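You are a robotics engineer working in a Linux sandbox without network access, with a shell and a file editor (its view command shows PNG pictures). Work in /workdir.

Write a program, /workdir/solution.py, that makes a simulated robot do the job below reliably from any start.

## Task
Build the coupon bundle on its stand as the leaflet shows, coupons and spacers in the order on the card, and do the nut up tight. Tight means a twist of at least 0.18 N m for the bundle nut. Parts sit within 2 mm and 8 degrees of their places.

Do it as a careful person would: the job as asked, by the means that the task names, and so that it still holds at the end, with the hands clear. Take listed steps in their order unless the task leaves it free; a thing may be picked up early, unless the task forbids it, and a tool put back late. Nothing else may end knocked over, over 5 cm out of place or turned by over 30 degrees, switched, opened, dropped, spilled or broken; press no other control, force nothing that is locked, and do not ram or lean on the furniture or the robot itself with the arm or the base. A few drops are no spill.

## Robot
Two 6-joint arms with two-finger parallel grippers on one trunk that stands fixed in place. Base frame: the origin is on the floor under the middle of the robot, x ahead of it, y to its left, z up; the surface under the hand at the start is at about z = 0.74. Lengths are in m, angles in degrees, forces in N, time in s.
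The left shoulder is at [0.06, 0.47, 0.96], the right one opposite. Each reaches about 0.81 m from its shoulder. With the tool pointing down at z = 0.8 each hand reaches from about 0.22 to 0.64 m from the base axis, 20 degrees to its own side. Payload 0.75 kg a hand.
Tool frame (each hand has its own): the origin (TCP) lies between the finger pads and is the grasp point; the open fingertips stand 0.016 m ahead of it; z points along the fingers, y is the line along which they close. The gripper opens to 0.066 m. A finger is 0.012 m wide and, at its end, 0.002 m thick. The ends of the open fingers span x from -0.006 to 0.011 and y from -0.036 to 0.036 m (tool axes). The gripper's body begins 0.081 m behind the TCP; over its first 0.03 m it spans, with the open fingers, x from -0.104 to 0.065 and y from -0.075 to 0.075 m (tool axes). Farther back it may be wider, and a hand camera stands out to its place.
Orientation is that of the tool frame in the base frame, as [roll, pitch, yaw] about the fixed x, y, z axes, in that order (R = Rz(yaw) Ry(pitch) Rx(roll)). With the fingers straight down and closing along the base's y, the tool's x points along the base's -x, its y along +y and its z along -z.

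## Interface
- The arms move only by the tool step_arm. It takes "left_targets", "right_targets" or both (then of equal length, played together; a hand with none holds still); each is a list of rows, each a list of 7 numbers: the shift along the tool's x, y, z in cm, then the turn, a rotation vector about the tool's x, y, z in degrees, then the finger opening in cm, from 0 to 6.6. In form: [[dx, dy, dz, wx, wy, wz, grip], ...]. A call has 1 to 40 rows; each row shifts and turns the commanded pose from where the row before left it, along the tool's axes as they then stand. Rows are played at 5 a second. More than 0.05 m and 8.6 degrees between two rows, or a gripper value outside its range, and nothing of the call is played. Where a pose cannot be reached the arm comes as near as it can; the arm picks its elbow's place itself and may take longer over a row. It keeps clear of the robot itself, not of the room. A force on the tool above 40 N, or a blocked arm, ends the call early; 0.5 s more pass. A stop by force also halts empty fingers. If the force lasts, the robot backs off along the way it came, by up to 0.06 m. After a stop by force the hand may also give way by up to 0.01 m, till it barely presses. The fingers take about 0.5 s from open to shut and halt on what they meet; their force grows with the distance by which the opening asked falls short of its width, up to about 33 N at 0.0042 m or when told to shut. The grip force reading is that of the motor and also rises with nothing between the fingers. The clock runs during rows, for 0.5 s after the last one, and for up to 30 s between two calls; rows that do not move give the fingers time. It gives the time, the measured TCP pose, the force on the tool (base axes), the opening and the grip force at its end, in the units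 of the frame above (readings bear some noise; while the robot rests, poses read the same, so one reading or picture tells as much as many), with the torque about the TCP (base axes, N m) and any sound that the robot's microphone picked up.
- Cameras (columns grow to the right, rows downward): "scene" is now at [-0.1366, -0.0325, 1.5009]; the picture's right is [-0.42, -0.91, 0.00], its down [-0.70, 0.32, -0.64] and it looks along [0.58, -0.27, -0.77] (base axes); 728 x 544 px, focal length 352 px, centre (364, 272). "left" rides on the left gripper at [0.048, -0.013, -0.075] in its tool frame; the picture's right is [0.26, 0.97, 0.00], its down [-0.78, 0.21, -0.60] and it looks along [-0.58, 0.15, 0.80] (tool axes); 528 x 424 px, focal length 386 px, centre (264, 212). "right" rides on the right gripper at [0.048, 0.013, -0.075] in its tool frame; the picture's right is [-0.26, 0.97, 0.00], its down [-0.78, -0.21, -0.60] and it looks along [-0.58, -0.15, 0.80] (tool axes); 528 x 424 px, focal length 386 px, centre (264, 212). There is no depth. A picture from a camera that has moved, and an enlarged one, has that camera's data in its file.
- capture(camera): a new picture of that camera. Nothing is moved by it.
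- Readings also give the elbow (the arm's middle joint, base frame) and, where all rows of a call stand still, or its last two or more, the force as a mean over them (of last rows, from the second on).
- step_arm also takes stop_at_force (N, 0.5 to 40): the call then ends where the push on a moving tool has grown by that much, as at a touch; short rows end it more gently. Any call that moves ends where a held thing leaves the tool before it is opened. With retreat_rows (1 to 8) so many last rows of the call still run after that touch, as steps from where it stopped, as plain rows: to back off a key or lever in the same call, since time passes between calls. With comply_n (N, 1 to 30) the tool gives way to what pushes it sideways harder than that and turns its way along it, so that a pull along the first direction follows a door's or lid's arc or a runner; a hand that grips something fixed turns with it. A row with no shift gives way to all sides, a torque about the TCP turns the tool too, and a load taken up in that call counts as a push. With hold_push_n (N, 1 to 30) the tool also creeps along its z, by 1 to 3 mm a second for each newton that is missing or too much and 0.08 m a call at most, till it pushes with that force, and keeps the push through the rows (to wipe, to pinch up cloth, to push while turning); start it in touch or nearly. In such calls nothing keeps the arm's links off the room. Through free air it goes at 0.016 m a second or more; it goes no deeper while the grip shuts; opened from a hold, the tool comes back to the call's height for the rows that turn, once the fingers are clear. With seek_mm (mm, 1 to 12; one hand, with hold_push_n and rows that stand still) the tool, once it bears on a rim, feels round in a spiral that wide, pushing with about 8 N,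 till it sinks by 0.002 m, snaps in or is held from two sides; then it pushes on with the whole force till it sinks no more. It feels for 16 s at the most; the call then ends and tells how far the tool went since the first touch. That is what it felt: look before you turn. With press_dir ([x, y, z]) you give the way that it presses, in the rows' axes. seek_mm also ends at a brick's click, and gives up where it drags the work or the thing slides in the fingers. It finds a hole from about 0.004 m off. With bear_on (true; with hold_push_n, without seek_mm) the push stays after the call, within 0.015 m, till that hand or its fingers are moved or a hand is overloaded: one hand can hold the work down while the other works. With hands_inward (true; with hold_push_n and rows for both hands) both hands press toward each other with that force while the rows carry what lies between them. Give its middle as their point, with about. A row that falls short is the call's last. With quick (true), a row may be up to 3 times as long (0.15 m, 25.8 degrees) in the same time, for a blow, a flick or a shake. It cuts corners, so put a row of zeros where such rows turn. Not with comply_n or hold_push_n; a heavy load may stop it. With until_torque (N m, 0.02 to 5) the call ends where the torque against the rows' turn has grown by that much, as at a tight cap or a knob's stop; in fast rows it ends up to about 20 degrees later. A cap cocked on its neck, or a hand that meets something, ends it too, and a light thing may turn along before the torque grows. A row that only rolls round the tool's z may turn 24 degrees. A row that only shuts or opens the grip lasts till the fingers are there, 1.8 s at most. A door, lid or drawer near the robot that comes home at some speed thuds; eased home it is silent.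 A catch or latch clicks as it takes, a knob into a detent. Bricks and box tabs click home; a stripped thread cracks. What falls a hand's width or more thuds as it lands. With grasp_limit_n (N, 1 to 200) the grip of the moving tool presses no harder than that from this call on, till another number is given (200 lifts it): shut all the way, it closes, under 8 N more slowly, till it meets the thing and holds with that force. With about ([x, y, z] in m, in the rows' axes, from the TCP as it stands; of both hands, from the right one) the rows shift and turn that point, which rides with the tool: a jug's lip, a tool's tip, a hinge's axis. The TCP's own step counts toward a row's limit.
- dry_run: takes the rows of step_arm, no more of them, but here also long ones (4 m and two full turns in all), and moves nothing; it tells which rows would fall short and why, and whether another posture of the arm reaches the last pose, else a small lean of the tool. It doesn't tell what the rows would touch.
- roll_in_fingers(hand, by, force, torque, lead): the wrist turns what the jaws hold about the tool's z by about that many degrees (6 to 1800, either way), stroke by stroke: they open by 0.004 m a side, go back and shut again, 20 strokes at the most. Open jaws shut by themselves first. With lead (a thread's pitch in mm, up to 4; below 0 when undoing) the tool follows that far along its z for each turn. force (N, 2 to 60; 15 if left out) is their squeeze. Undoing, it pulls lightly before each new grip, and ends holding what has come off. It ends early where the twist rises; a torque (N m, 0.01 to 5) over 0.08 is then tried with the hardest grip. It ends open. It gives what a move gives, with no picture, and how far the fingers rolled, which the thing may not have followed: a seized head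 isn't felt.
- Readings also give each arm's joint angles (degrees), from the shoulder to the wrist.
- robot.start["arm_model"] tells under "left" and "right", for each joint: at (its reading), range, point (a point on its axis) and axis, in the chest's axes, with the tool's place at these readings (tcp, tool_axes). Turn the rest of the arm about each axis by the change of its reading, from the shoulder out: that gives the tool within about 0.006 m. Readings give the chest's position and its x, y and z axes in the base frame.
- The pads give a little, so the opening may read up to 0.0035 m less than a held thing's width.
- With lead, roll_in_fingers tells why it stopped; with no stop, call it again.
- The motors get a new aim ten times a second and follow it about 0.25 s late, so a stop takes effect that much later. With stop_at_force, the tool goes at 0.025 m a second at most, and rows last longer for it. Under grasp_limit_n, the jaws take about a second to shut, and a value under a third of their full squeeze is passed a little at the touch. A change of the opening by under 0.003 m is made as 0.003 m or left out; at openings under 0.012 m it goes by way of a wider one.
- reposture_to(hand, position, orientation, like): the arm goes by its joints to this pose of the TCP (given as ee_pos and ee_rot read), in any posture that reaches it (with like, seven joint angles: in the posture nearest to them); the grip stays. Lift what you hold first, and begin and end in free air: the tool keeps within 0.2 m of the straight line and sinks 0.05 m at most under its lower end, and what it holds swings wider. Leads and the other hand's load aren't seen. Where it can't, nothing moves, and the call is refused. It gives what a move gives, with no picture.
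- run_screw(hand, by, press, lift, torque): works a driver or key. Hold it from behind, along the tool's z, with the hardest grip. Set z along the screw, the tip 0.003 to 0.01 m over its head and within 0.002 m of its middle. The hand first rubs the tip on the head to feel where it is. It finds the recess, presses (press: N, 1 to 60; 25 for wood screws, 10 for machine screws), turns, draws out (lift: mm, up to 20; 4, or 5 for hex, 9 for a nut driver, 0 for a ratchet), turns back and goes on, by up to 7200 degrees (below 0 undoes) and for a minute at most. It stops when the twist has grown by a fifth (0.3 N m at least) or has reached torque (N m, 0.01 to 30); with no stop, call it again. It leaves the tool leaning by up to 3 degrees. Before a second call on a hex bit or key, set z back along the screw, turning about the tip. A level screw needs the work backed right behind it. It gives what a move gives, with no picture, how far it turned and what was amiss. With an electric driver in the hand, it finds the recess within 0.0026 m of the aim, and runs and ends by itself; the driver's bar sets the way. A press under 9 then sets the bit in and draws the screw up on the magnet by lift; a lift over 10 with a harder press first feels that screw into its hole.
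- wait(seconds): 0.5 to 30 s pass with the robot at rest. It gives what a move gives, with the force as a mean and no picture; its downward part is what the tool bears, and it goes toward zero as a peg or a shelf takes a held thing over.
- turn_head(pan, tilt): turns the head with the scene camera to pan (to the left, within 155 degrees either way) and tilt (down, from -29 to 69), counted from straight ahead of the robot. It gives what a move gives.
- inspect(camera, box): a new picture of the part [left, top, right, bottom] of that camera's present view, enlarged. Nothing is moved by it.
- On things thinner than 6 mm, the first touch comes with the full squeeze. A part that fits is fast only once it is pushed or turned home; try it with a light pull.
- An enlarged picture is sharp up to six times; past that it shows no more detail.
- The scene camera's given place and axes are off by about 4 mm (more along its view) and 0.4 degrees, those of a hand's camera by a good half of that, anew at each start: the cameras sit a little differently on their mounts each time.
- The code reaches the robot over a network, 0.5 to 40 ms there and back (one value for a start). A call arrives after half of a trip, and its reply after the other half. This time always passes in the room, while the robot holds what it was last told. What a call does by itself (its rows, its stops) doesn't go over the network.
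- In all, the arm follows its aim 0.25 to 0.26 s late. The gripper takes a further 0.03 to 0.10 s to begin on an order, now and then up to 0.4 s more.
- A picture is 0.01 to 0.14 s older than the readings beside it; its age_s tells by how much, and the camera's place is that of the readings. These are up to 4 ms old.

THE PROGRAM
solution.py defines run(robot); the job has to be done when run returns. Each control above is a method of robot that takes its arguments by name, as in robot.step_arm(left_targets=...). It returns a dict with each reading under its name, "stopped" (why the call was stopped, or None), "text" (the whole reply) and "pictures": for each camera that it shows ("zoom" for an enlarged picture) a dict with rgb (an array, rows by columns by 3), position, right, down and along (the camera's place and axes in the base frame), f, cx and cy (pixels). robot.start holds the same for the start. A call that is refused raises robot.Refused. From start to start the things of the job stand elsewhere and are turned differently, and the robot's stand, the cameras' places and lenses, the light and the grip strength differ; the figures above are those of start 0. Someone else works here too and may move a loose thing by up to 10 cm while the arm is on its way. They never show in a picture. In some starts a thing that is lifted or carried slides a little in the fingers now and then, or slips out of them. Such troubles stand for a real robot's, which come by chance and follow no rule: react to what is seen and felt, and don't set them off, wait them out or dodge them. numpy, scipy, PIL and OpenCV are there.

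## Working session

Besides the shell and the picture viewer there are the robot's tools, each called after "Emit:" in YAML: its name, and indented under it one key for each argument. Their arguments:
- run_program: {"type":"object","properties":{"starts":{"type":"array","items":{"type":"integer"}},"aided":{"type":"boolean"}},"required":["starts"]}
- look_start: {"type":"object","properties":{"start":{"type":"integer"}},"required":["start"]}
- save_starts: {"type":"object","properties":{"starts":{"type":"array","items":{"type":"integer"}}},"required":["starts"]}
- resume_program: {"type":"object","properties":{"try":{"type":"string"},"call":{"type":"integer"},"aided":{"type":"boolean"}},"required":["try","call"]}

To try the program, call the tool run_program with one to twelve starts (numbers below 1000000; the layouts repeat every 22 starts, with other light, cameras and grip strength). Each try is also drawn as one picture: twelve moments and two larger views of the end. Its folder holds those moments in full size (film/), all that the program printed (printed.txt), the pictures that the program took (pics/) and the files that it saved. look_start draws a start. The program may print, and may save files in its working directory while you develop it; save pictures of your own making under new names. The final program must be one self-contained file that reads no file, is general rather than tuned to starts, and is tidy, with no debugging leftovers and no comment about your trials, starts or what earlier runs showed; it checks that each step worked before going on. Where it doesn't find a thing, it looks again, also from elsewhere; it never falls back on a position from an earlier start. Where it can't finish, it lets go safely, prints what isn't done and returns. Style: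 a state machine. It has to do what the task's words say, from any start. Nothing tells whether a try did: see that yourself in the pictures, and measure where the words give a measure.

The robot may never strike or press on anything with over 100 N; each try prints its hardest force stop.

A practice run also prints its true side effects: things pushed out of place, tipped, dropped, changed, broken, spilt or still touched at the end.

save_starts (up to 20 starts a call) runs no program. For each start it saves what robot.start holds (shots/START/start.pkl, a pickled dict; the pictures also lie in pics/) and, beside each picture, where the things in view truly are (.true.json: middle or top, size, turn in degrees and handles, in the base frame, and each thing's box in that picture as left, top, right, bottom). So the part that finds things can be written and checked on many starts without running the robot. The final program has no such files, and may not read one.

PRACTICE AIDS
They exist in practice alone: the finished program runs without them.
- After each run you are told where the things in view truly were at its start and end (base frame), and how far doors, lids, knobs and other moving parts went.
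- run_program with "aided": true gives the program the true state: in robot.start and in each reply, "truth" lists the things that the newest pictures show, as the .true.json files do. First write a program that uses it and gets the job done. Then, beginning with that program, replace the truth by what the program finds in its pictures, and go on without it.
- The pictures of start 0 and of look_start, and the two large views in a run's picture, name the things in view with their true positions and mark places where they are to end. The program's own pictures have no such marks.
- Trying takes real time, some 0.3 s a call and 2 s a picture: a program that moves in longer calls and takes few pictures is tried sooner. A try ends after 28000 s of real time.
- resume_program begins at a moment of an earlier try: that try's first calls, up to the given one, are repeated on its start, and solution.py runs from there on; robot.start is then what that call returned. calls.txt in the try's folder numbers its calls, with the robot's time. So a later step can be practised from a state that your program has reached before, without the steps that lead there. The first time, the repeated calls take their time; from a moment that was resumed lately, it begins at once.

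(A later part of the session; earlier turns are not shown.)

Emit:
run_program:
  starts: [232,233,234,235,236,237,238,239,240,241,247,250]

```text
start 232: the program ran to its end; ended at 990 s after 569 calls; force stops 0; side effects: none; picture: runs/037_start232/film.png
truly, at the start (base frame, m): coupon stand middle [0.581, -0.114, 0.798], turned 135.0 degrees; end plate middle [0.5, 0.011, 0.756], turned -5.0 degrees; plastic spacer middle [0.37, -0.436, 0.744], turned 107.0 degrees; copper coupon middle [0.423, 0.06, 0.756], turned -4.0 degrees; brass spacer middle [0.707, -0.173, 0.744], turned 7.0 degrees; bronze coupon middle [0.509, 0.143, 0.756], turned -2.0 degrees; brass coupon middle [0.426, 0.104, 0.756], turned -5.0 degrees; plastic spacer middle [0.331, -0.325, 0.744], turned 127.0 degrees; blued steel coupon middle [0.503, 0.055, 0.756], turned -3.0 degrees; steel spacer middle [0.404, -0.05, 0.744], turned -70.0 degrees; cast iron coupon middle [0.42, 0.017, 0.756], turned -6.0 degrees; steel spacer middle [0.617, -0.195, 0.744], turned 33.0 degrees; aluminium coupon middle [0.506, 0.099, 0.756], turned -4.0 degrees; plastic spacer middle [0.599, -0.373, 0.744], turned -113.0 degrees; end plate middle [0.429, 0.148, 0.756], turned -3.0 degrees; bundle nut middle [0.541, -0.565, 0.747], turned 135.0 degrees
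truly, at the end (base frame, m): coupon stand middle [0.284, 0.012, 0.798], turned -93.0 degrees; end plate middle [0.283, 0.012, 0.839], turned -93.0 degrees; copper coupon middle [0.283, 0.012, 0.772], turned 87.0 degrees; bronze coupon middle [0.283, 0.012, 0.783], turned 87.0 degrees; brass coupon middle [0.284, 0.012, 0.794], turned 87.0 degrees; blued steel coupon middle [0.283, 0.012, 0.805], turned 87.0 degrees; cast iron coupon middle [0.283, 0.012, 0.816], turned 87.0 degrees; aluminium coupon middle [0.284, 0.012, 0.827], turned 86.0 degrees; end plate middle [0.284, 0.012, 0.76], turned 87.0 degrees; bundle nut middle [0.284, 0.012, 0.848], turned 107.0 degrees
stack 15 cpu 164 wall 5159

start 233: the program ran to its end; ended at 925 s after 500 calls; force stops 0; side effects: none; picture: runs/037_start233/film.png
truly, at the start (base frame, m): coupon stand middle [0.384, -0.024, 0.798], turned -53.0 degrees; end plate middle [0.447, 0.226, 0.756], turned -10.0 degrees; copper coupon middle [0.375, 0.282, 0.756], turned -9.0 degrees; brass spacer middle [0.469, 0.133, 0.744], turned 83.0 degrees; bronze coupon middle [0.468, 0.357, 0.756], turned -7.0 degrees; brass spacer middle [0.418, -0.207, 0.744], turned 1.0 degrees; brass coupon middle [0.382, 0.326, 0.756], turned -10.0 degrees; blued steel coupon middle [0.454, 0.27, 0.756], turned -8.0 degrees; cast iron coupon middle [0.368, 0.239, 0.756], turned -11.0 degrees; aluminium coupon middle [0.461, 0.313, 0.756], turned -9.0 degrees; plastic spacer middle [0.373, -0.259, 0.744], turned 133.0 degrees; end plate middle [0.389, 0.369, 0.756], turned -8.0 degrees; bundle nut middle [0.401, -0.378, 0.747], turned -6.0 degrees; spacer board middle [0.51, -0.15, 0.743], turned -90.0 degrees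; ribbed board middle [0.418, 0.298, 0.747], turned -99.0 degrees
truly, at the end (base frame, m): coupon stand middle [0.331, -0.004, 0.798], turned -96.0 degrees; end plate middle [0.331, -0.003, 0.76], turned 84.0 degrees; copper coupon middle [0.331, -0.004, 0.772], turned 84.0 degrees; brass spacer middle [0.331, -0.004, 0.777], turned 117.0 degrees; bronze coupon middle [0.331, -0.004, 0.783], turned -96.0 degrees; brass coupon middle [0.331, -0.004, 0.794], turned 84.0 degrees; blued steel coupon middle [0.331, -0.004, 0.805], turned 84.0 degrees; cast iron coupon middle [0.331, -0.004, 0.816], turned 84.0 degrees; aluminium coupon middle [0.331, -0.004, 0.827], turned 83.0 degrees; end plate middle [0.331, -0.004, 0.839], turned 83.0 degrees; bundle nut middle [0.331, -0.004, 0.848], turned -43.0 degrees; ribbed board middle [0.418, 0.298, 0.747], turned -99.0 degrees
stack 15 cpu 164 wall 4461

start 234: the program ran to its end; ended at 1056 s after 594 calls; force stops 0; side effects: none; picture: runs/037_start234/film.png
truly, at the start (base frame, m): coupon stand middle [0.536, 0.01, 0.798], turned 99.0 degrees; end plate middle [0.447, 0.083, 0.756], turned 1.0 degrees; plastic spacer middle [0.508, -0.134, 0.75], turned 143.0 degrees; copper coupon middle [0.366, 0.124, 0.756], turned 2.0 degrees; brass spacer middle [0.624, -0.188, 0.744], turned -169.0 degrees; bronze coupon middle [0.443, 0.215, 0.756], turned 4.0 degrees; brass spacer middle [0.488, -0.193, 0.75], turned -23.0 degrees; brass coupon middle [0.364, 0.168, 0.756], turned 1.0 degrees; plastic spacer middle [0.589, -0.25, 0.744], turned 68.0 degrees; blued steel coupon middle [0.446, 0.127, 0.756], turned 3.0 degrees; steel spacer middle [0.599, 0.11, 0.744], turned 4.0 degrees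; cast iron coupon middle [0.368, 0.08, 0.756], turned 0.0 degrees; steel spacer middle [0.473, -0.047, 0.744], turned 123.0 degrees; aluminium coupon middle [0.444, 0.171, 0.756], turned 2.0 degrees; plastic spacer middle [0.661, 0.081, 0.744], turned -17.0 degrees; end plate middle [0.363, 0.212, 0.756], turned 3.0 degrees
truly, at the end (base frame, m): coupon stand middle [0.257, 0.0, 0.798], turned -92.0 degrees; end plate middle [0.257, 0.0, 0.76], turned 88.0 degrees; copper coupon middle [0.257, 0.0, 0.772], turned 88.0 degrees; bronze coupon middle [0.257, 0.0, 0.783], turned 89.0 degrees; brass coupon middle [0.257, 0.0, 0.794], turned 89.0 degrees; blued steel coupon middle [0.257, 0.0, 0.805], turned 88.0 degrees; steel spacer middle [0.257, 0.0, 0.822], turned 17.0 degrees; cast iron coupon middle [0.257, 0.0, 0.816], turned 87.0 degrees; steel spacer middle [0.257, 0.0, 0.811], turned 65.0 degrees; aluminium coupon middle [0.257, 0.0, 0.827], turned 87.0 degrees; plastic spacer middle [0.257, 0.0, 0.799], turned 21.0 degrees; end plate middle [0.257, 0.0, 0.839], turned 87.0 degrees; bundle nut middle [0.257, 0.0, 0.848], turned -116.0 degrees
277 pick: the left arm stopped: stopped in row 4 (left hand): the held thing left the tool; the commanded pose is now th
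stack 15 cpu 191 wall 5650

start 235: the program ran to its end; ended at 1009 s after 555 calls; force stops 0; side effects: none; picture: runs/037_start235/film.png
truly, at the start (base frame, m): coupon stand middle [0.543, 0.05, 0.798], turned -43.0 degrees; end plate middle [0.412, 0.216, 0.756], turned -30.0 degrees; plastic spacer middle [0.356, 0.001, 0.744], turned -152.0 degrees; copper coupon middle [0.364, 0.294, 0.756], turned -29.0 degrees; brass spacer middle [0.57, -0.168, 0.75], turned -77.0 degrees; bronze coupon middle [0.476, 0.332, 0.756], turned -27.0 degrees; brass spacer middle [0.486, 0.146, 0.744], turned 123.0 degrees; brass coupon middle [0.385, 0.332, 0.756], turned -30.0 degrees; blued steel coupon middle [0.434, 0.255, 0.756], turned -28.0 degrees; steel spacer middle [0.625, -0.173, 0.744], turned 87.0 degrees; cast iron coupon middle [0.342, 0.255, 0.756], turned -31.0 degrees; aluminium coupon middle [0.455, 0.293, 0.756], turned -29.0 degrees; plastic spacer middle [0.305, -0.155, 0.744], turned -174.0 degrees; end plate middle [0.406, 0.371, 0.756], turned -28.0 degrees; bundle nut middle [0.318, -0.337, 0.747], turned 160.0 degrees; ribbed board middle [0.409, 0.294, 0.747], turned -119.0 degrees
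truly, at the end (base frame, m): coupon stand middle [0.257, -0.003, 0.798], turned -91.0 degrees; end plate middle [0.257, -0.003, 0.76], turned 89.0 degrees; copper coupon middle [0.257, -0.003, 0.772], turned 89.0 degrees; bronze coupon middle [0.257, -0.003, 0.783], turned -90.0 degrees; brass spacer middle [0.257, -0.003, 0.777], turned 154.0 degrees; brass coupon middle [0.257, -0.003, 0.794], turned -91.0 degrees; blued steel coupon middle [0.257, -0.003, 0.805], turned 89.0 degrees; cast iron coupon middle [0.257, -0.003, 0.816], turned 89.0 degrees; aluminium coupon middle [0.257, -0.003, 0.827], turned -91.0 degrees; end plate middle [0.257, -0.003, 0.839], turned -92.0 degrees; bundle nut middle [0.257, -0.003, 0.848], turned 87.0 degrees; ribbed board middle [0.409, 0.294, 0.747], turned -119.0 degrees
stack 15 cpu 181 wall 5039

start 236: the program ran to its end; ended at 954 s after 510 calls; force stops 0; side effects: none; picture: runs/037_start236/film.png
truly, at the start (base frame, m): coupon stand middle [0.395, -0.091, 0.798], turned -92.0 degrees; end plate middle [0.545, 0.097, 0.756], turned 6.0 degrees; plastic spacer middle [0.621, -0.306, 0.744], turned 40.0 degrees; copper coupon middle [0.46, 0.131, 0.756], turned 7.0 degrees; brass spacer middle [0.561, -0.102, 0.744], turned -161.0 degrees; bronze coupon middle [0.528, 0.228, 0.756], turned 9.0 degrees; brass spacer middle [0.49, -0.248, 0.75], turned -38.0 degrees; brass coupon middle [0.455, 0.174, 0.756], turned 6.0 degrees; plastic spacer middle [0.355, -0.343, 0.744], turned 125.0 degrees; blued steel coupon middle [0.54, 0.141, 0.756], turned 8.0 degrees; steel spacer middle [0.535, -0.05, 0.744], turned 73.0 degrees; cast iron coupon middle [0.466, 0.087, 0.756], turned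 5.0 degrees; steel spacer middle [0.478, -0.123, 0.744], turned -177.0 degrees; aluminium coupon middle [0.534, 0.185, 0.756], turned 7.0 degrees; plastic spacer middle [0.644, -0.085, 0.744], turned -179.0 degrees; end plate middle [0.449, 0.218, 0.756], turned 8.0 degrees
truly, at the end (base frame, m): coupon stand middle [0.292, 0.001, 0.798], turned -91.0 degrees; end plate middle [0.292, 0.001, 0.839], turned 88.0 degrees; copper coupon middle [0.292, 0.001, 0.772], turned 89.0 degrees; bronze coupon middle [0.293, 0.0, 0.783], turned 89.0 degrees; brass coupon middle [0.292, 0.0, 0.794], turned 89.0 degrees; blued steel coupon middle [0.292, 0.001, 0.805], turned 89.0 degrees; cast iron coupon middle [0.293, 0.001, 0.816], turned 89.0 degrees; aluminium coupon middle [0.293, 0.001, 0.827], turned 88.0 degrees; end plate middle [0.293, 0.001, 0.76], turned 89.0 degrees; bundle nut middle [0.292, 0.001, 0.848], turned -80.0 degrees
260 examine: the gold spacer is not where it was seen
stack 15 cpu 176 wall 4757

start 237: the program ran to its end; ended at 1054 s after 564 calls; force stops 0; side effects: none; picture: runs/037_start237/film.png
truly, at the start (base frame, m): coupon stand middle [0.585, -0.042, 0.798], turned -140.0 degrees; end plate middle [0.545, 0.157, 0.756], turned -17.0 degrees; copper coupon middle [0.48, 0.222, 0.756], turned -16.0 degrees; brass spacer middle [0.629, 0.067, 0.744], turned -21.0 degrees; bronze coupon middle [0.581, 0.284, 0.756], turned -14.0 degrees; brass spacer middle [0.593, -0.305, 0.744], turned -151.0 degrees; brass coupon middle [0.492, 0.264, 0.756], turned -17.0 degrees; plastic spacer middle [0.429, -0.065, 0.744], turned -166.0 degrees; blued steel coupon middle [0.557, 0.2, 0.756], turned -15.0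 degrees; cast iron coupon middle [0.468, 0.179, 0.756], turned -18.0 degrees; steel spacer middle [0.599, -0.126, 0.744], turned 143.0 degrees; aluminium coupon middle [0.569, 0.242, 0.756], turned -16.0 degrees; plastic spacer middle [0.47, -0.036, 0.744], turned -7.0 degrees; end plate middle [0.504, 0.306, 0.756], turned -15.0 degrees; bundle nut middle [0.645, -0.247, 0.747], turned 31.0 degrees; ribbed board middle [0.524, 0.232, 0.747], turned -106.0 degrees
truly, at the end (base frame, m): coupon stand middle [0.253, 0.0, 0.798], turned -90.0 degrees; end plate middle [0.253, 0.0, 0.76], turned 90.0 degrees; copper coupon middle [0.253, 0.0, 0.772], turned 91.0 degrees; brass spacer middle [0.253, 0.0, 0.777], turned 8.0 degrees; bronze coupon middle [0.253, 0.0, 0.783], turned 90.0 degrees; brass coupon middle [0.253, 0.0, 0.794], turned 90.0 degrees; blued steel coupon middle [0.253, 0.0, 0.805], turned 91.0 degrees; cast iron coupon middle [0.253, 0.0, 0.816], turned 90.0 degrees; aluminium coupon middle [0.253, 0.0, 0.827], turned 89.0 degrees; end plate middle [0.253, 0.0, 0.839], turned 89.0 degrees; bundle nut middle [0.253, 0.0, 0.848], turned 42.0 degrees
528 align: the left arm stopped: stopped in row 12 (left hand): the held thing left the tool; the commanded pose is now t
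stack 15 cpu 197 wall 4795

start 238: the program ran to its end; ended at 987 s after 558 calls; force stops 0; side effects: none; picture: runs/037_start238/film.png
truly, at the start (base frame, m): coupon stand middle [0.553, -0.196, 0.798], turned -47.0 degrees; end plate middle [0.51, -0.034, 0.756], turned -4.0 degrees; plastic spacer middle [0.688, -0.274, 0.744], turned 131.0 degrees; copper coupon middle [0.433, 0.015, 0.756], turned -3.0 degrees; brass spacer middle [0.422, -0.313, 0.744], turned 137.0 degrees; bronze coupon middle [0.518, 0.098, 0.756], turned -1.0 degrees; brass spacer middle [0.65, -0.251, 0.744], turned -134.0 degrees; brass coupon middle [0.436, 0.059, 0.756], turned -4.0 degrees; plastic spacer middle [0.511, -0.429, 0.75], turned -124.0 degrees; blued steel coupon middle [0.513, 0.01, 0.756], turned -2.0 degrees; steel spacer middle [0.284, -0.403, 0.744], turned -69.0 degrees; cast iron coupon middle [0.43, -0.029, 0.756], turned -5.0 degrees; steel spacer middle [0.368, -0.356, 0.744], turned -106.0 degrees; aluminium coupon middle [0.516, 0.054, 0.756], turned -3.0 degrees; end plate middle [0.438, 0.103, 0.756], turned -2.0 degrees; bundle nut middle [0.382, -0.181, 0.747], turned 130.0 degrees
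truly, at the end (base frame, m): coupon stand middle [0.289, 0.021, 0.798], turned -90.0 degrees; end plate middle [0.289, 0.021, 0.839], turned -91.0 degrees; copper coupon middle [0.29, 0.021, 0.772], turned 90.0 degrees; bronze coupon middle [0.289, 0.021, 0.783], turned 91.0 degrees; brass coupon middle [0.289, 0.021, 0.794], turned 91.0 degrees; blued steel coupon middle [0.29, 0.021, 0.805], turned 90.0 degrees; cast iron coupon middle [0.289, 0.021, 0.816], turned -91.0 degrees; aluminium coupon middle [0.289, 0.021, 0.827], turned 89.0 degrees; end plate middle [0.289, 0.021, 0.76], turned 90.0 degrees; bundle nut middle [0.289, 0.021, 0.848], turned 39.0 degrees
stack 15 cpu 165 wall 5009

start 239: the program ran to its end; ended at 1102 s after 628 calls; force stops 0; side effects: none; picture: runs/037_start239/film.png
truly, at the start (base frame, m): coupon stand middle [0.578, 0.021, 0.798], turned -73.0 degrees; end plate middle [0.6, 0.147, 0.756], turned 9.0 degrees; plastic spacer middle [0.489, -0.273, 0.75], turned 131.0 degrees; copper coupon middle [0.513, 0.176, 0.756], turned 10.0 degrees; brass spacer middle [0.587, -0.234, 0.744], turned -131.0 degrees; bronze coupon middle [0.577, 0.277, 0.756], turned 12.0 degrees; brass coupon middle [0.506, 0.219, 0.756], turned 9.0 degrees; plastic spacer middle [0.439, -0.044, 0.744], turned 1.0 degrees; blued steel coupon middle [0.592, 0.19, 0.756], turned 11.0 degrees; steel spacer middle [0.666, -0.119, 0.744], turned -158.0 degrees; cast iron coupon middle [0.521, 0.133, 0.756], turned 8.0 degrees; steel spacer middle [0.552, -0.056, 0.744], turned 120.0 degrees; aluminium coupon middle [0.584, 0.233, 0.756], turned 10.0 degrees; plastic spacer middle [0.359, -0.202, 0.744], turned -109.0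 degrees; end plate middle [0.498, 0.262, 0.756], turned 11.0 degrees; bundle nut middle [0.505, 0.008, 0.747], turned 94.0 degrees
truly, at the end (base frame, m): coupon stand middle [0.295, 0.003, 0.798], turned -91.0 degrees; end plate middle [0.295, 0.004, 0.839], turned -92.0 degrees; copper coupon middle [0.295, 0.004, 0.772], turned 89.0 degrees; bronze coupon middle [0.294, 0.004, 0.783], turned 89.0 degrees; brass coupon middle [0.295, 0.003, 0.794], turned 89.0 degrees; plastic spacer middle [0.294, 0.003, 0.766], turned -46.0 degrees; blued steel coupon middle [0.295, 0.004, 0.805], turned 88.0 degrees; cast iron coupon middle [0.295, 0.004, 0.816], turned 88.0 degrees; aluminium coupon middle [0.295, 0.004, 0.827], turned 88.0 degrees; end plate middle [0.295, 0.004, 0.76], turned 89.0 degrees; bundle nut middle [0.295, 0.003, 0.848], turned 82.0 degrees
392 examine: the gold spacer is not where it was seen
stack 15 cpu 196 wall 5240

start 240: the program ran to its end; ended at 1051 s after 561 calls; force stops 0; side effects: none; picture: runs/037_start240/film.png
truly, at the start (base frame, m): coupon stand middle [0.448, -0.173, 0.798], turned -163.0 degrees; end plate middle [0.484, -0.03, 0.756], turned -15.0 degrees; copper coupon middle [0.417, 0.032, 0.756], turned -14.0 degrees; brass spacer middle [0.611, -0.327, 0.744], turned 6.0 degrees; bronze coupon middle [0.516, 0.098, 0.756], turned -12.0 degrees; brass spacer middle [0.524, -0.192, 0.744], turned 99.0 degrees; brass coupon middle [0.428, 0.075, 0.756], turned -15.0 degrees; plastic spacer middle [0.41, -0.352, 0.744], turned 161.0 degrees; blued steel coupon middle [0.495, 0.013, 0.756], turned -13.0 degrees; cast iron coupon middle [0.407, -0.011, 0.756], turned -16.0 degrees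; steel spacer middle [0.651, -0.258, 0.744], turned -29.0 degrees; aluminium coupon middle [0.505, 0.056, 0.756], turned -14.0 degrees; plastic spacer middle [0.651, -0.406, 0.744], turned 79.0 degrees; end plate middle [0.438, 0.117, 0.756], turned -13.0 degrees; bundle nut middle [0.611, -0.632, 0.747], turned 42.0 degrees; ribbed board middle [0.461, 0.044, 0.747], turned -104.0 degrees
truly, at the end (base frame, m): coupon stand middle [0.27, -0.008, 0.798], turned -93.0 degrees; end plate middle [0.27, -0.008, 0.839], turned -94.0 degrees; copper coupon middle [0.271, -0.008, 0.772], turned 87.0 degrees; bronze coupon middle [0.271, -0.008, 0.783], turned 87.0 degrees; brass coupon middle [0.271, -0.008, 0.794], turned 87.0 degrees; blued steel coupon middle [0.271, -0.008, 0.805], turned -93.0 degrees; cast iron coupon middle [0.27, -0.008, 0.816], turned -94.0 degrees; aluminium coupon middle [0.271, -0.008, 0.827], turned 86.0 degrees; end plate middle [0.27, -0.008, 0.76], turned 87.0 degrees; bundle nut middle [0.27, -0.008, 0.848], turned 10.0 degrees; spacer board middle [0.51, -0.4, 0.743], turned -90.0 degrees
823 examine: the nut is not where it was seen
stack 15 cpu 208 wall 4776

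start 241: the program ran to its end; ended at 1050 s after 544 calls; force stops 0; side effects: none; picture: runs/037_start241/film.png
truly, at the start (base frame, m): coupon stand middle [0.48, 0.004, 0.798], turned 96.0 degrees; end plate middle [0.474, 0.099, 0.756], turned -10.0 degrees; plastic spacer middle [0.336, -0.08, 0.744], turned -95.0 degrees; copper coupon middle [0.402, 0.155, 0.756], turned -9.0 degrees; brass spacer middle [0.374, -0.041, 0.744], turned -171.0 degrees; bronze coupon middle [0.495, 0.229, 0.756], turned -7.0 degrees; brass spacer middle [0.324, -0.176, 0.744], turned -48.0 degrees; brass coupon middle [0.409, 0.198, 0.756], turned -10.0 degrees; plastic spacer middle [0.585, -0.242, 0.75], turned -113.0 degrees; blued steel coupon middle [0.481, 0.142, 0.756], turned -8.0 degrees; cast iron coupon middle [0.395, 0.112, 0.756], turned -11.0 degrees; aluminium coupon middle [0.488, 0.186, 0.756], turned -9.0 degrees; plastic spacer middle [0.583, -0.071, 0.744], turned -146.0 degrees; end plate middle [0.416, 0.242, 0.756], turned -8.0 degrees; bundle nut middle [0.593, 0.02, 0.747], turned 24.0 degrees; ribbed board middle [0.445, 0.17, 0.747], turned -99.0 degrees
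truly, at the end (base frame, m): coupon stand middle [0.27, -0.006, 0.798], turned -92.0 degrees; end plate middle [0.27, -0.007, 0.76], turned 88.0 degrees; copper coupon middle [0.271, -0.006, 0.772], turned 88.0 degrees; bronze coupon middle [0.271, -0.006, 0.783], turned 88.0 degrees; brass coupon middle [0.271, -0.006, 0.794], turned 88.0 degrees; blued steel coupon middle [0.271, -0.006, 0.805], turned 88.0 degrees; cast iron coupon middle [0.271, -0.006, 0.816], turned 88.0 degrees; aluminium coupon middle [0.271, -0.007, 0.827], turned 88.0 degrees; end plate middle [0.27, -0.006, 0.839], turned 87.0 degrees; bundle nut middle [0.27, -0.006, 0.848], turned 50.0 degrees
830 pick: the nut was missed, or gripped with something else
stack 15 cpu 202 wall 5163

start 247: the program ran to its end; ended at 1057 s after 594 calls; force stops 0; side effects: none; picture: runs/037_start247/film.png
truly, at the start (base frame, m): coupon stand middle [0.33, 0.11, 0.798], turned 3.0 degrees; end plate middle [0.525, 0.231, 0.756], turned 5.0 degrees; copper coupon middle [0.441, 0.266, 0.756], turned 6.0 degrees; brass spacer middle [0.493, 0.112, 0.744], turned 68.0 degrees; bronze coupon middle [0.511, 0.362, 0.756], turned 8.0 degrees; brass coupon middle [0.436, 0.31, 0.756], turned 5.0 degrees; plastic spacer middle [0.556, -0.22, 0.744], turned 20.0 degrees; blued steel coupon middle [0.52, 0.275, 0.756], turned 7.0 degrees; cast iron coupon middle [0.445, 0.223, 0.756], turned 4.0 degrees; aluminium coupon middle [0.516, 0.319, 0.756], turned 6.0 degrees; plastic spacer middle [0.627, -0.04, 0.744], turned -176.0 degrees; end plate middle [0.431, 0.354, 0.756], turned 7.0 degrees; bundle nut middle [0.629, -0.233, 0.747], turned 170.0 degrees; ribbed board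 middle [0.478, 0.292, 0.747], turned -84.0 degrees; spacer board middle [0.51, -0.1, 0.743], turned -90.0 degrees
truly, at the end (base frame, m): coupon stand middle [0.284, 0.0, 0.798], turned -89.0 degrees; end plate middle [0.285, 0.0, 0.76], turned 91.0 degrees; copper coupon middle [0.285, 0.0, 0.772], turned 91.0 degrees; brass spacer middle [0.284, 0.0, 0.777], turned 114.0 degrees; bronze coupon middle [0.285, 0.0, 0.783], turned 91.0 degrees; brass coupon middle [0.285, 0.0, 0.794], turned 91.0 degrees; blued steel coupon middle [0.285, 0.0, 0.805], turned 91.0 degrees; cast iron coupon middle [0.285, 0.0, 0.816], turned 91.0 degrees; aluminium coupon middle [0.285, 0.0, 0.827], turned 90.0 degrees; end plate middle [0.285, 0.0, 0.839], turned 90.0 degrees; bundle nut middle [0.284, 0.0, 0.848], turned 82.0 degrees
483 align: the left arm stopped: stopped in row 16 (left hand): the held thing left the tool; the commanded pose is now t
982 tighten: the nut was missed
stack 15 cpu 203 wall 4960

start 250: the program ran to its end; ended at 960 s after 533 calls; force stops 0; side effects: none; picture: runs/037_start250/film.png
truly, at the start (base frame, m): coupon stand middle [0.499, -0.023, 0.798], turned 73.0 degrees; end plate middle [0.496, 0.174, 0.756], turned -12.0 degrees; plastic spacer middle [0.418, 0.001, 0.744], turned -154.0 degrees; copper coupon middle [0.426, 0.232, 0.756], turned -11.0 degrees; brass spacer middle [0.378, -0.026, 0.744], turned -139.0 degrees; bronze coupon middle [0.522, 0.303, 0.756], turned -9.0 degrees; brass spacer middle [0.489, 0.075, 0.744], turned -84.0 degrees; brass coupon middle [0.435, 0.275, 0.756], turned -12.0 degrees; plastic spacer middle [0.595, -0.063, 0.744], turned 37.0 degrees; blued steel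 coupon middle [0.505, 0.217, 0.756], turned -10.0 degrees; steel spacer middle [0.38, -0.308, 0.744], turned 21.0 degrees; cast iron coupon middle [0.418, 0.189, 0.756], turned -13.0 degrees; aluminium coupon middle [0.513, 0.26, 0.756], turned -11.0 degrees; plastic spacer middle [0.582, 0.043, 0.744], turned -134.0 degrees; end plate middle [0.444, 0.319, 0.756], turned -10.0 degrees; bundle nut middle [0.459, -0.42, 0.747], turned 127.0 degrees
truly, at the end (base frame, m): coupon stand middle [0.262, 0.042, 0.798], turned -93.0 degrees; end plate middle [0.262, 0.042, 0.76], turned 86.0 degrees; copper coupon middle [0.262, 0.042, 0.772], turned 87.0 degrees; bronze coupon middle [0.261, 0.042, 0.783], turned 86.0 degrees; brass spacer middle [0.262, 0.043, 0.788], turned -37.0 degrees; brass coupon middle [0.262, 0.042, 0.794], turned 87.0 degrees; blued steel coupon middle [0.262, 0.043, 0.805], turned 86.0 degrees; cast iron coupon middle [0.262, 0.042, 0.816], turned 86.0 degrees; aluminium coupon middle [0.262, 0.042, 0.827], turned 86.0 degrees; end plate middle [0.262, 0.042, 0.839], turned 86.0 degrees; bundle nut middle [0.262, 0.042, 0.848], turned 86.0 degrees
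stack 15 cpu 167 wall 4503
```

```bash
cd /workdir; ls; cp -r src src_bak_037; ls runs 2>/dev/null | tail -5; wc -l src/*
```

```text
pics
runs
shots
solution.py
src
src_bak_030
src_bak_032
start0
tools
view
037_start239
037_start240
037_start241
037_start247
037_start250
   77 src/a_base.py
  190 src/b_shapes.py
  188 src/c_vision.py
  234 src/d_survey.py
   66 src/e_chain.py
  283 src/f_arm.py
  292 src/g_plan.py
  604 src/h_job.py
 1934 total
```

```bash
cd /workdir; cat src/a_base.py src/b_shapes.py src/c_vision.py
```

```text
"""Builds the coupon bundle on its stand in the order on the card and tightens the nut."""

import collections
import contextlib
import copy
import functools
import itertools

import cv2
import numpy as np
from numpy.linalg import inv, norm
from scipy.ndimage import minimum_filter1d
from scipy.optimize import least_squares
from scipy.spatial import ConvexHull
from scipy.spatial.transform import Rotation

MM = 0.001
TABLE = 0.74
UP = np.array([0.0, 0.0, 1.0])


# ---------------------------------------------------------------- poses (4 x 4 matrices)

def pose(rotation=np.eye(3), place=(0, 0, 0)):
    result = np.eye(4)
    result[:3, :3], result[:3, 3] = rotation, place
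    return result


def shift(*place):
    return pose(place=np.ravel(place))


def turn(axis, degrees):
    return pose(Rotation.from_euler(axis, degrees, degrees=True).as_matrix())


def upright(x, y, z, yaw=0.0):
    return shift(x, y, z) @ turn('z', yaw)


def apply(frame, points):
    return np.asarray(points) @ frame[:3, :3].T + frame[:3, 3]


def yaw_of(frame):
    return np.degrees(np.arctan2(frame[1, 0], frame[0, 0]))


def tilt_of(frame):
    return np.degrees(np.arccos(np.clip(frame[2, 2], -1, 1)))


def is_askew(frame):
    """Whether a thing does not stand flat on the table."""
    return tilt_of(frame) > 3 or frame[2, 3] > TABLE + 4 * MM


def wrap(degrees, period=360):
    return (degrees + period / 2) % period - period / 2


def difference(goal, start):
    """The shift and the rotation vector that lead from one pose to the other, in outer axes."""
    rotation = Rotation.from_matrix(goal[:3, :3] @ start[:3, :3].T)
    return np.r_[goal[:3, 3] - start[:3, 3], rotation.as_rotvec()]


def moved(start, step):
    """The reverse of difference."""
    return pose(Rotation.from_rotvec(step[3:]).as_matrix() @ start[:3, :3], start[:3, 3] + step[:3])


def apart(first, second):
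    """The level distance between two poses."""
    return norm(first[:2, 3] - second[:2, 3])


# ---------------------------------------------------------------- shapes (given in mm)

def circle(radius, z, x=0.0, y=0.0, count=32):
    angles = np.arange(count) * 2 * np.pi / count
    return np.c_[x + radius * np.cos(angles), y + radius * np.sin(angles), np.full(count, z)] * MM


def rectangle(length, width, z, rounding=0.0):
    angles = np.linspace(0, np.pi / 2, 6 if rounding else 1)
    quarter = np.c_[np.cos(angles), np.sin(angles)] * rounding + [length / 2 - rounding, width / 2 - rounding]
    half = np.vstack([quarter, quarter[::-1] * [-1, 1]])
    return np.c_[np.vstack([half, -half]), np.full(2 * len(half), z)] * MM


def both_faces(loops, height):
    """Some loops of a thing's upper face, and the same on its lower one."""
    return loops + [loop * [1, -1, -1] + height * MM * UP for loop in loops]


def facing(loop):
    """Up or down: the way from which a level loop is seen to run anticlockwise."""
    (x, y, _), (u, v, _) = loop[1] - loop[0], loop[2] - loop[1]
    return UP * np.sign(x * v - y * u)


def along(corners, eye, spacing):
    """Points on a loop, spaced as the eye sees it and closer in bends, and its direction at each."""
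    sides = np.roll(corners, -1, axis=0) - corners
    rays = (corners - eye) / norm(corners - eye, axis=1)[:, None]
    shares = norm(np.cross(sides, rays), axis=1) / spacing + 0.7
    ends = np.cumsum(shares)
    at = np.arange(0.5, ends[-1])
    side = np.searchsorted(ends, at)
    points = corners[side] + sides[side] * (1 - (ends[side] - at) / shares[side])[:, None]
    return points, sides[side] / norm(sides[side], axis=1)[:, None]


class Solid:
    """The convex body round some loops of corners, perhaps with a bore along its z axis."""

    def __init__(self, *loops, bore=0.0):
        self.corners = np.vstack(loops)
        self.hull = ConvexHull(self.corners)
        self.faces = np.unique(self.hull.equations.round(7), axis=0)
        self.bore = bore * MM

    def hides(self, points, eye, margin):
        rays = eye - points
        rate = rays @ self.faces[:, :3].T + 1e-12
        crossing = (margin - points @ self.faces[:, :3].T - self.faces[:, 3]) / rate
        enter = np.where(rate < 0, crossing, 0).max(1).clip(0, None)
        leave = np.where(rate > 0, crossing, 1).min(1).clip(None, 1)
        widest = np.maximum(*(norm((points + at[:, None] * rays)[:, :2], axis=1) for at in (enter, leave)))
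        return (enter < leave) & (widest > self.bore - margin)

    def distance(self, points):
        return (points @ self.faces[:, :3].T + self.faces[:, 3]).max(1)

    def skeleton(self):
        """Points spread along the body's edges."""
        ends = self.corners[self.hull.simplices]
        sides = zip(ends.reshape(-1, 3), np.roll(ends, 1, axis=1).reshape(-1, 3))
        points = np.vstack([np.linspace(a, b, int(norm(b - a) / (4 * MM)) + 2) for a, b in sides])
        return points[np.unique(np.round(points / (2.5 * MM)), axis=0, return_index=True)[1]]

    def silhouette(self, eye):
        rays = self.corners - eye
        flat = rays @ np.linalg.svd(rays.mean(0)[None])[2].T
        return self.corners[cv2.convexHull((1000 * flat[:, 1:] / flat[:, :1]).astype(np.float32), returnPoints=False)[:, 0]]


class Shape:
    """Solids, with the rims and hole rims that show as edges inside their silhouettes. Upper ones run anticlockwise."""

    def __init__(self, solids, spacing, rims=(), holes=()):
        self.solids, self.spacing, self.rims, self.holes = solids, spacing * MM, list(rims), list(holes)
        self.corners = np.vstack([solid.corners for solid in solids])
        self.height = self.corners[:, 2].max()
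        self.radius = norm(self.corners[:, :2], axis=1).max()

    def skeleton(self):
        return np.vstack([solid.skeleton() for solid in self.solids])

    def hides(self, points, eye, margin):
        return np.any([solid.hides(points, eye, margin) for solid in self.solids], axis=0)

    def distance(self, points):
        return np.min([solid.distance(points) for solid in self.solids], axis=0)

    def edges(self, eye):
        """Points on the edges that the eye sees, and the edges' directions."""
        holes = [loop for loop in self.holes if facing(loop) @ (eye - loop[0]) > 0.15 * norm(eye - loop[0])]
        lines = [along(loop, eye, self.spacing) for loop in [solid.silhouette(eye) for solid in self.solids] + holes]
        for loop in (loop for loop in self.rims if facing(loop) @ (eye - loop[0]) > 0):
            points, directions = along(loop, eye, self.spacing)
            near = (np.cross(directions, facing(loop)) * (eye - points)).sum(1) > 0.2 * norm(eye - points, axis=1)
            lines.append((points[near], directions[near]))
        points, directions = (np.vstack(column) for column in zip(*lines))
        seen = ~self.hides(points, eye, -0.1 * MM)
        return points[seen], directions[seen]


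def box(x, y, z):
    return Solid(np.array(list(itertools.product(x, y, z))) * MM)


def plate(length, width, height, rounding):
    top = rectangle(length, width, height, rounding)
    body = Solid(rectangle(length, width, 0, rounding), top, bore=4.4)
    return Shape([body], 1.0, both_faces([top], height), both_faces([circle(4.4, height), circle(3.7, height - 0.7)], height))


def spacer():
    rims = both_faces([circle(7.5, 7.4), circle(6.9, 8)], 8)
    return Shape([Solid(*rims, bore=4.4)], 0.47, rims, both_faces([circle(4.4, 8), circle(3.7, 7.3)], 8))


def nut():
    """A knurled disc with a hub under it."""
    disc, hub = [circle(13.05, 13), circle(12.05, 14), circle(13.05, 3)[::-1]], circle(9, 0)[::-1]
    holes = [circle(3.35, 14), circle(4.1, 0)[::-1], circle(3.35, 0.75)[::-1]]
    return Shape([Solid(*disc, bore=3.35), Solid(hub, circle(9, 3), bore=3.35)], 0.8, disc + [hub], holes)


def fingers(opening, corners):
    return [Solid((np.array(corners) * MM + [0, opening / 2, 0]) * [1, side, 1]) for side in (1, -1)]


TIP = [(8.4, -0.08, 16), (8.4, 1.6, 16), (-1.5, -0.08, 16), (-1.5, 1.6, 16)]


def fingertips(opening):
    """The ends of the fingers, as exactly as the hand camera shows them."""
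    return Shape(fingers(opening, TIP + [(14.55, 15.47, -15), (-12.65, 3.02, -15), (13.5, 4, -15), (-7, 9.5, -15)]), 0.5)


@functools.lru_cache(None)
def gripper(millimetres):
    """The room that the gripper and its camera take up at an opening."""
    middle = [(30, 3, -45), (30, 29, -45), (-25, 3, -45), (-25, 25, -45)]
    root = [(28, -3, -80), (28, 30, -80), (-23, -3, -80), (-23, 30, -80)]
    bracket = [(x, y, z) for x, z in ((-30, -100), (-107, -97), (-115, -122), (-72, -143), (-30, -138)) for y in (-26, 26)]
    rail, camera, wrist = box((-24, 34), (-76, 76), (-102, -79)), box((30, 66), (-27, 27), (-98, -73)), box((-45, 45), (-45, 45), (-230, -100))
    body = [rail, camera, wrist, Solid(np.array(bracket) * MM)]
    return Shape(fingers(millimetres * MM, TIP + middle) + fingers(millimetres * MM, middle + root) + body, 2.0)


def bare_stand():
    """The origin lies on the table under the middle of the foot, and y points to the two guide rods."""
    rim = rectangle(83.7, 55.6, 17.2)
    foot = Solid(rectangle(83.7, 55.6, 2), rim, rectangle(82.1, 54, 18))
    sleeve = Solid(circle(3.5, 18), circle(3.5, 100.6))
    thread = Solid(circle(3, 99), circle(3, 114.6), circle(1.9, 116.3))
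    rods = [Solid(circle(2.5, 18, x, 15.7), circle(2.5, 100.6, x, 15.7), circle(0.7, 102.5, x, 15.7)) for x in (-20, 20)]
    return Shape([foot, sleeve, thread] + rods, 2.0, [rim], [circle(1.9, 116.3)])


STAND, FOOT, SLEEVE = bare_stand(), 18 * MM, 100.6 * MM
COUPON = plate(50.8, 25.4, 3, 1.4)
END_PLATE = plate(58, 25.4, 4, 4.5)
SPACER, NUT = spacer(), nut()
BOARD = Shape([box((-90, 90), (-50, 50), (0, 6))], 4.0)
RACK = Shape([box((-92, 92), (-76, 76), (0, 6))] + [box((-88, 88), (y - 1.5, y + 1.5), (6, 14)) for y in (-56, -24, 24, 56)], 4.0)
TRAY, RIBS = BOARD.height, RACK.height
PLINTH = Shape([box((-100, 178), (-600, 600), (0, 96))], 4.0)


@functools.lru_cache(None)
def loaded_stand(parts):
    """The stand with these shapes stacked on it."""
    solids, rims, height = list(STAND.solids), list(STAND.rims), FOOT
    for part in parts:
        solids += [Solid(solid.corners + height * UP) for solid in part.solids]
        rims += [rim + height * UP for rim in part.rims]
        height += part.height
    return Shape(solids, 1.5, rims, STAND.holes)


def clearance(shape, frame, obstacles):
    """The least distance, up to 5 cm, from a shape to some (shape, pose) pairs."""
    least = 0.05
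    for other, place in obstacles:
        for first, second, between in ((shape, other, inv(frame) @ place), (other, shape, inv(place) @ frame)):
            points = apply(between, second.skeleton)
            points = points[((points > first.corners.min(0) - least) & (points < first.corners.max(0) + least)).all(1)]
            if len(points):
                least = min(least, first.distance(points).min())
    return least

# ---------------------------------------------------------------- fitting shapes to pictures

class View:
    """A picture, with its camera's pose and the (shape, pose) pairs known to stand in the way."""

    def __init__(self, picture, camera=None, blockers=()):
        if camera is None:
            camera = camera_pose(picture)
        self.camera, self.eye, self.blockers = camera, camera[:3, 3], list(blockers)
        self.focal, self.centre = picture['f'], np.array([picture['cx'], picture['cy']]) - 0.5
        self.rgb = np.asarray(picture['rgb'])
        self.size = np.array(self.rgb.shape[1::-1])
        self.image = cv2.GaussianBlur(np.log(self.rgb.astype(np.float32) + 12), (0, 0), 0.7)
        self.edge_maps = None

    def within(self, frame):
        """The same view in the axes of another frame."""
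        view, back = copy.copy(self), inv(frame)
        view.camera, view.eye = back @ self.camera, apply(back, self.eye)
        view.blockers = [(shape, back @ place) for shape, place in self.blockers]
        return view

    def local(self, points):
        return (np.asarray(points) - self.eye) @ self.camera[:3, :3]

    def pixels(self, points):
        local = self.local(points)
        return self.centre + self.focal * local[..., :2] / np.maximum(local[..., 2:], MM)

    def at_height(self, pixels, z):
        flat = (np.asarray(pixels) - self.centre) / self.focal
        rays = flat @ self.camera[:3, :2].T + self.camera[:3, 2]
        return self.eye + rays * (z - self.eye[2]) / rays[..., 2:]

    def scale(self, point):
        """Pixels per metre at a point."""
        return self.focal / max(self.local(point)[2], MM)

    def inside(self, pixels, border=3):
        return ((pixels > border) & (pixels < self.size - 1 - border)).all(-1)

    def free(self, points):
        free = np.ones(len(points), bool)
        for shape, frame in self.blockers:
            back = inv(frame)
            free &= ~shape.hides(apply(back, points), apply(back, self.eye), 0.5 * MM)
        return free

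    def sample(self, pixels):
        grid = pixels.reshape(len(pixels), -1, 2).astype(np.float32)
        values = cv2.remap(self.image, grid, None, cv2.INTER_LINEAR, borderMode=cv2.BORDER_REPLICATE)
        return values.reshape(*pixels.shape[:-1], 3)

    def edges(self, shape, frame):
        """The shape's visible edge points in space and in the picture, with their normals there."""
        points, directions = shape.edges(apply(inv(frame), self.eye))
        points = apply(frame, points)
        pixels = self.pixels(points)
        tangents = self.pixels(points + 0.1 * MM * directions @ frame[:3, :3].T) - pixels
        normals = tangents[:, ::-1] * [-1, 1] / (norm(tangents, axis=1)[:, None] + 1e-9)
        seen = self.inside(pixels) & self.free(points)
        return points[seen], pixels[seen], normals[seen]

    def match(self, pixels, normals, reach):
        """How far along its normal the likeliest edge lies from each pixel, and how clear it is."""
        steps = np.arange(-reach - 1, reach + 1.01, 0.5)
        tangents = normals[:, ::-1] * [-1, 1]
        across = pixels[:, None] + steps[:, None] * normals[:, None]
        profile = np.mean([self.sample(across + k * tangents[:, None]) for k in (-2, -1, 0, 1, 2)], axis=0)
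        slope, steps = norm(profile[:, 2:] - profile[:, :-2], axis=2), steps[2:-2]
        before, here, after = slope[:, :-2], slope[:, 1:-1], slope[:, 2:]
        merit = ((here >= after) & (here > before)) * here / (here + 0.06) * np.exp(-0.5 * (steps / reach) ** 2)
        rows, best = np.arange(len(pixels)), merit.argmax(1)
        before, here, after = before[rows, best], here[rows, best], after[rows, best]
        offsets = steps[best] + 0.25 * (before - after) / np.minimum(before - 2 * here + after, -1e-6)
        return offsets.clip(-reach - 1, reach + 1), (merit.max(1) > 0) * here ** 2 / (here ** 2 + 0.04 ** 2)

    def edge_map(self, sector):
        """How clearly an edge of one of 12 directions passes near each pixel, at half size."""
        if self.edge_maps is None:
            dx, dy = (cv2.Sobel(self.image, -1, k, 1 - k, scale=1 / 8) for k in (1, 0))
            slopes = [norm(dx * np.cos(a) + dy * np.sin(a), axis=2) for a in np.arange(12) * np.pi / 12]
            self.edge_maps = []
            for k in range(12):
                clear = np.maximum(slopes[k] - 2 * slopes[k - 6], 0) / (slopes[k] + 0.025)
                spread = cv2.dilate(clear.astype(np.float32), np.ones((3, 3)))
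                self.edge_maps.append(cv2.GaussianBlur(spread, (0, 0), 0.8)[::2, ::2])
        return self.edge_maps[sector]


def camera_pose(picture):
    axes = np.array([picture['right'], picture['down'], picture['along']]).T
    return pose(Rotation.from_matrix(axes).as_matrix(), picture['position'])


class Fit:
    """A shape's pose, the share of its edges that the pictures bear out, and the pose's covariance."""

    def __init__(self, frame, score=0.0, count=0, covariance=None):
        self.pose, self.score, self.count, self.covariance = frame, score, count, covariance
        self.support = score * count


def refine(views, shape, start, spread, reaches=(5, 3, 2, 1.5, 1.5), prior=None):
    """Fits a pose to the edges near it. spread is its doubt beforehand: x, y, z in mm, turns in degrees."""
    stiffness = np.diag(1 / (np.array(spread) * np.repeat([MM, np.pi / 180], 3)) ** 2)
    prior, frame = start if prior is None else prior, start
    for reach in reaches:
        slopes, offsets, clearness = [], [], []
        for view in views:
            points, pixels, normals = view.edges(shape, frame)
            if len(points) < 8:
                continue
            offset, clear = view.match(pixels, normals, reach)
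            local = view.local(points)
            slope = np.c_[normals, -(normals * local[:, :2]).sum(1) / local[:, 2]] * view.focal / local[:, 2:]
            slope = slope @ view.camera[:3, :3].T
            slopes.append(np.c_[slope, np.cross(points - frame[:3, 3], slope)])
            offsets.append(offset)
            clearness.append(clear)
        if not slopes:
            return Fit(frame)
        slopes, offsets, clearness = np.vstack(slopes), np.concatenate(offsets), np.concatenate(clearness)
        step = np.zeros(6)
        for width in (reach, reach / 2, reach / 3, reach / 3):
            weights = clearness / (1 + ((offsets - slopes @ step) / width) ** 2) ** 2 / max(1.0, reach / 2) ** 2
            covariance = inv(slopes.T @ (slopes * weights[:, None]) + stiffness)
            step = covariance @ (slopes.T @ (weights * offsets) + stiffness @ difference(prior, frame))
        frame = moved(frame, step)
    score = np.mean(clearness * np.exp(-0.5 * ((offsets - slopes @ step) / 0.6) ** 2))
    return Fit(frame, score, len(offsets), covariance)


def polish(views, shape, fit, spread, prior=None):
    """Tries the fit again from both sides of the direction in which it is least sure."""
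    units = np.repeat([1, shape.radius], 3)
    weak = np.linalg.eigh(fit.covariance * np.outer(units, units))[1][:, -1] / units
    points = views[0].edges(shape, fit.pose)[0]
    nudged = apply(moved(fit.pose, 1e-4 * weak) @ inv(fit.pose), points)
    weak *= 1e-4 / norm(views[0].pixels(nudged) - views[0].pixels(points), axis=1).max()
    prior = fit.pose if prior is None else prior
    tries = [refine(views, shape, moved(fit.pose, k * weak), spread, (3, 2, 1.5, 1.5), prior) for k in (-12, -8, -4, 4, 8, 12)]
    return max([fit] + tries, key=lambda entry: entry.score)


def search(view, shape, guesses, radius, most):
    """Slides each guessed pose over the picture by up to radius and gives the best places found."""
    found = []
    for guess in guesses:
        blockers, view.blockers = view.blockers, []
        _, pixels, normals = view.edges(shape, guess)
        view.blockers = blockers
        if len(pixels) < 8:
            continue
        reach = int(radius * view.scale(guess[:3, 3]) / 2) + 1
        sectors = np.round(np.arctan2(normals[:, 1], normals[:, 0]) * 12 / np.pi).astype(int) % 12
        total = np.zeros((2 * reach + 1, 2 * reach + 1), np.float32)
        for (u, v), sector in zip(np.round(pixels / 2).astype(int), sectors):
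            left, top = max(reach - u, 0), max(reach - v, 0)
            patch = view.edge_map(sector)[v - reach + top:v + reach + 1, u - reach + left:u + reach + 1]
            total[top:top + len(patch), left:left + patch.shape[1]] += patch
        rows, columns = np.nonzero(total == cv2.dilate(total, np.ones((7, 7))))
        for k in np.argsort(-total[rows, columns])[:most]:
            place = view.at_height(view.pixels(guess[:3, 3]) + 2 * (np.array([columns[k], rows[k]]) - reach), guess[2, 3])
            found.append((total[rows[k], columns[k]] / len(pixels), pose(guess[:3, :3], place)))
    return [frame for _, frame in sorted(found, key=lambda entry: -entry[0])[:most]]


def locate(view, shape, guesses, radius, spread, most=3):
    """The best fit within radius of any of the guessed poses."""
    fits = [refine([view], shape, frame, spread, reaches)
            for frame in search(view, shape, guesses, radius, most) for reaches in ((12, 8, 5, 3, 2, 1.5), (5, 4, 3, 2, 1.5, 1.5))]
    best = max(fits, key=lambda fit: fit.score, default=Fit(guesses[0]))
    return polish([view], shape, best, spread) if best.count else best


def window(view, points):
    """The box in a view's picture, of the picture's own proportions, that holds these points."""
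    pixels = view.pixels(points).clip(0, view.size)
    half = view.size / 2 * np.clip((np.ptp(pixels, axis=0) / view.size).max(), 1 / 6, 1)
    middle = ((pixels.min(0) + pixels.max(0)) / 2).clip(half, view.size - half)
    return [int(round(value)) for value in np.r_[middle - half, middle + half]]


def surroundings(shape, frame, margin):
    """Points that enclose a shape with a margin."""
    return (apply(frame, shape.corners)[:, None] + margin * np.vstack([np.eye(3), -np.eye(3)])).reshape(-1, 3)
```

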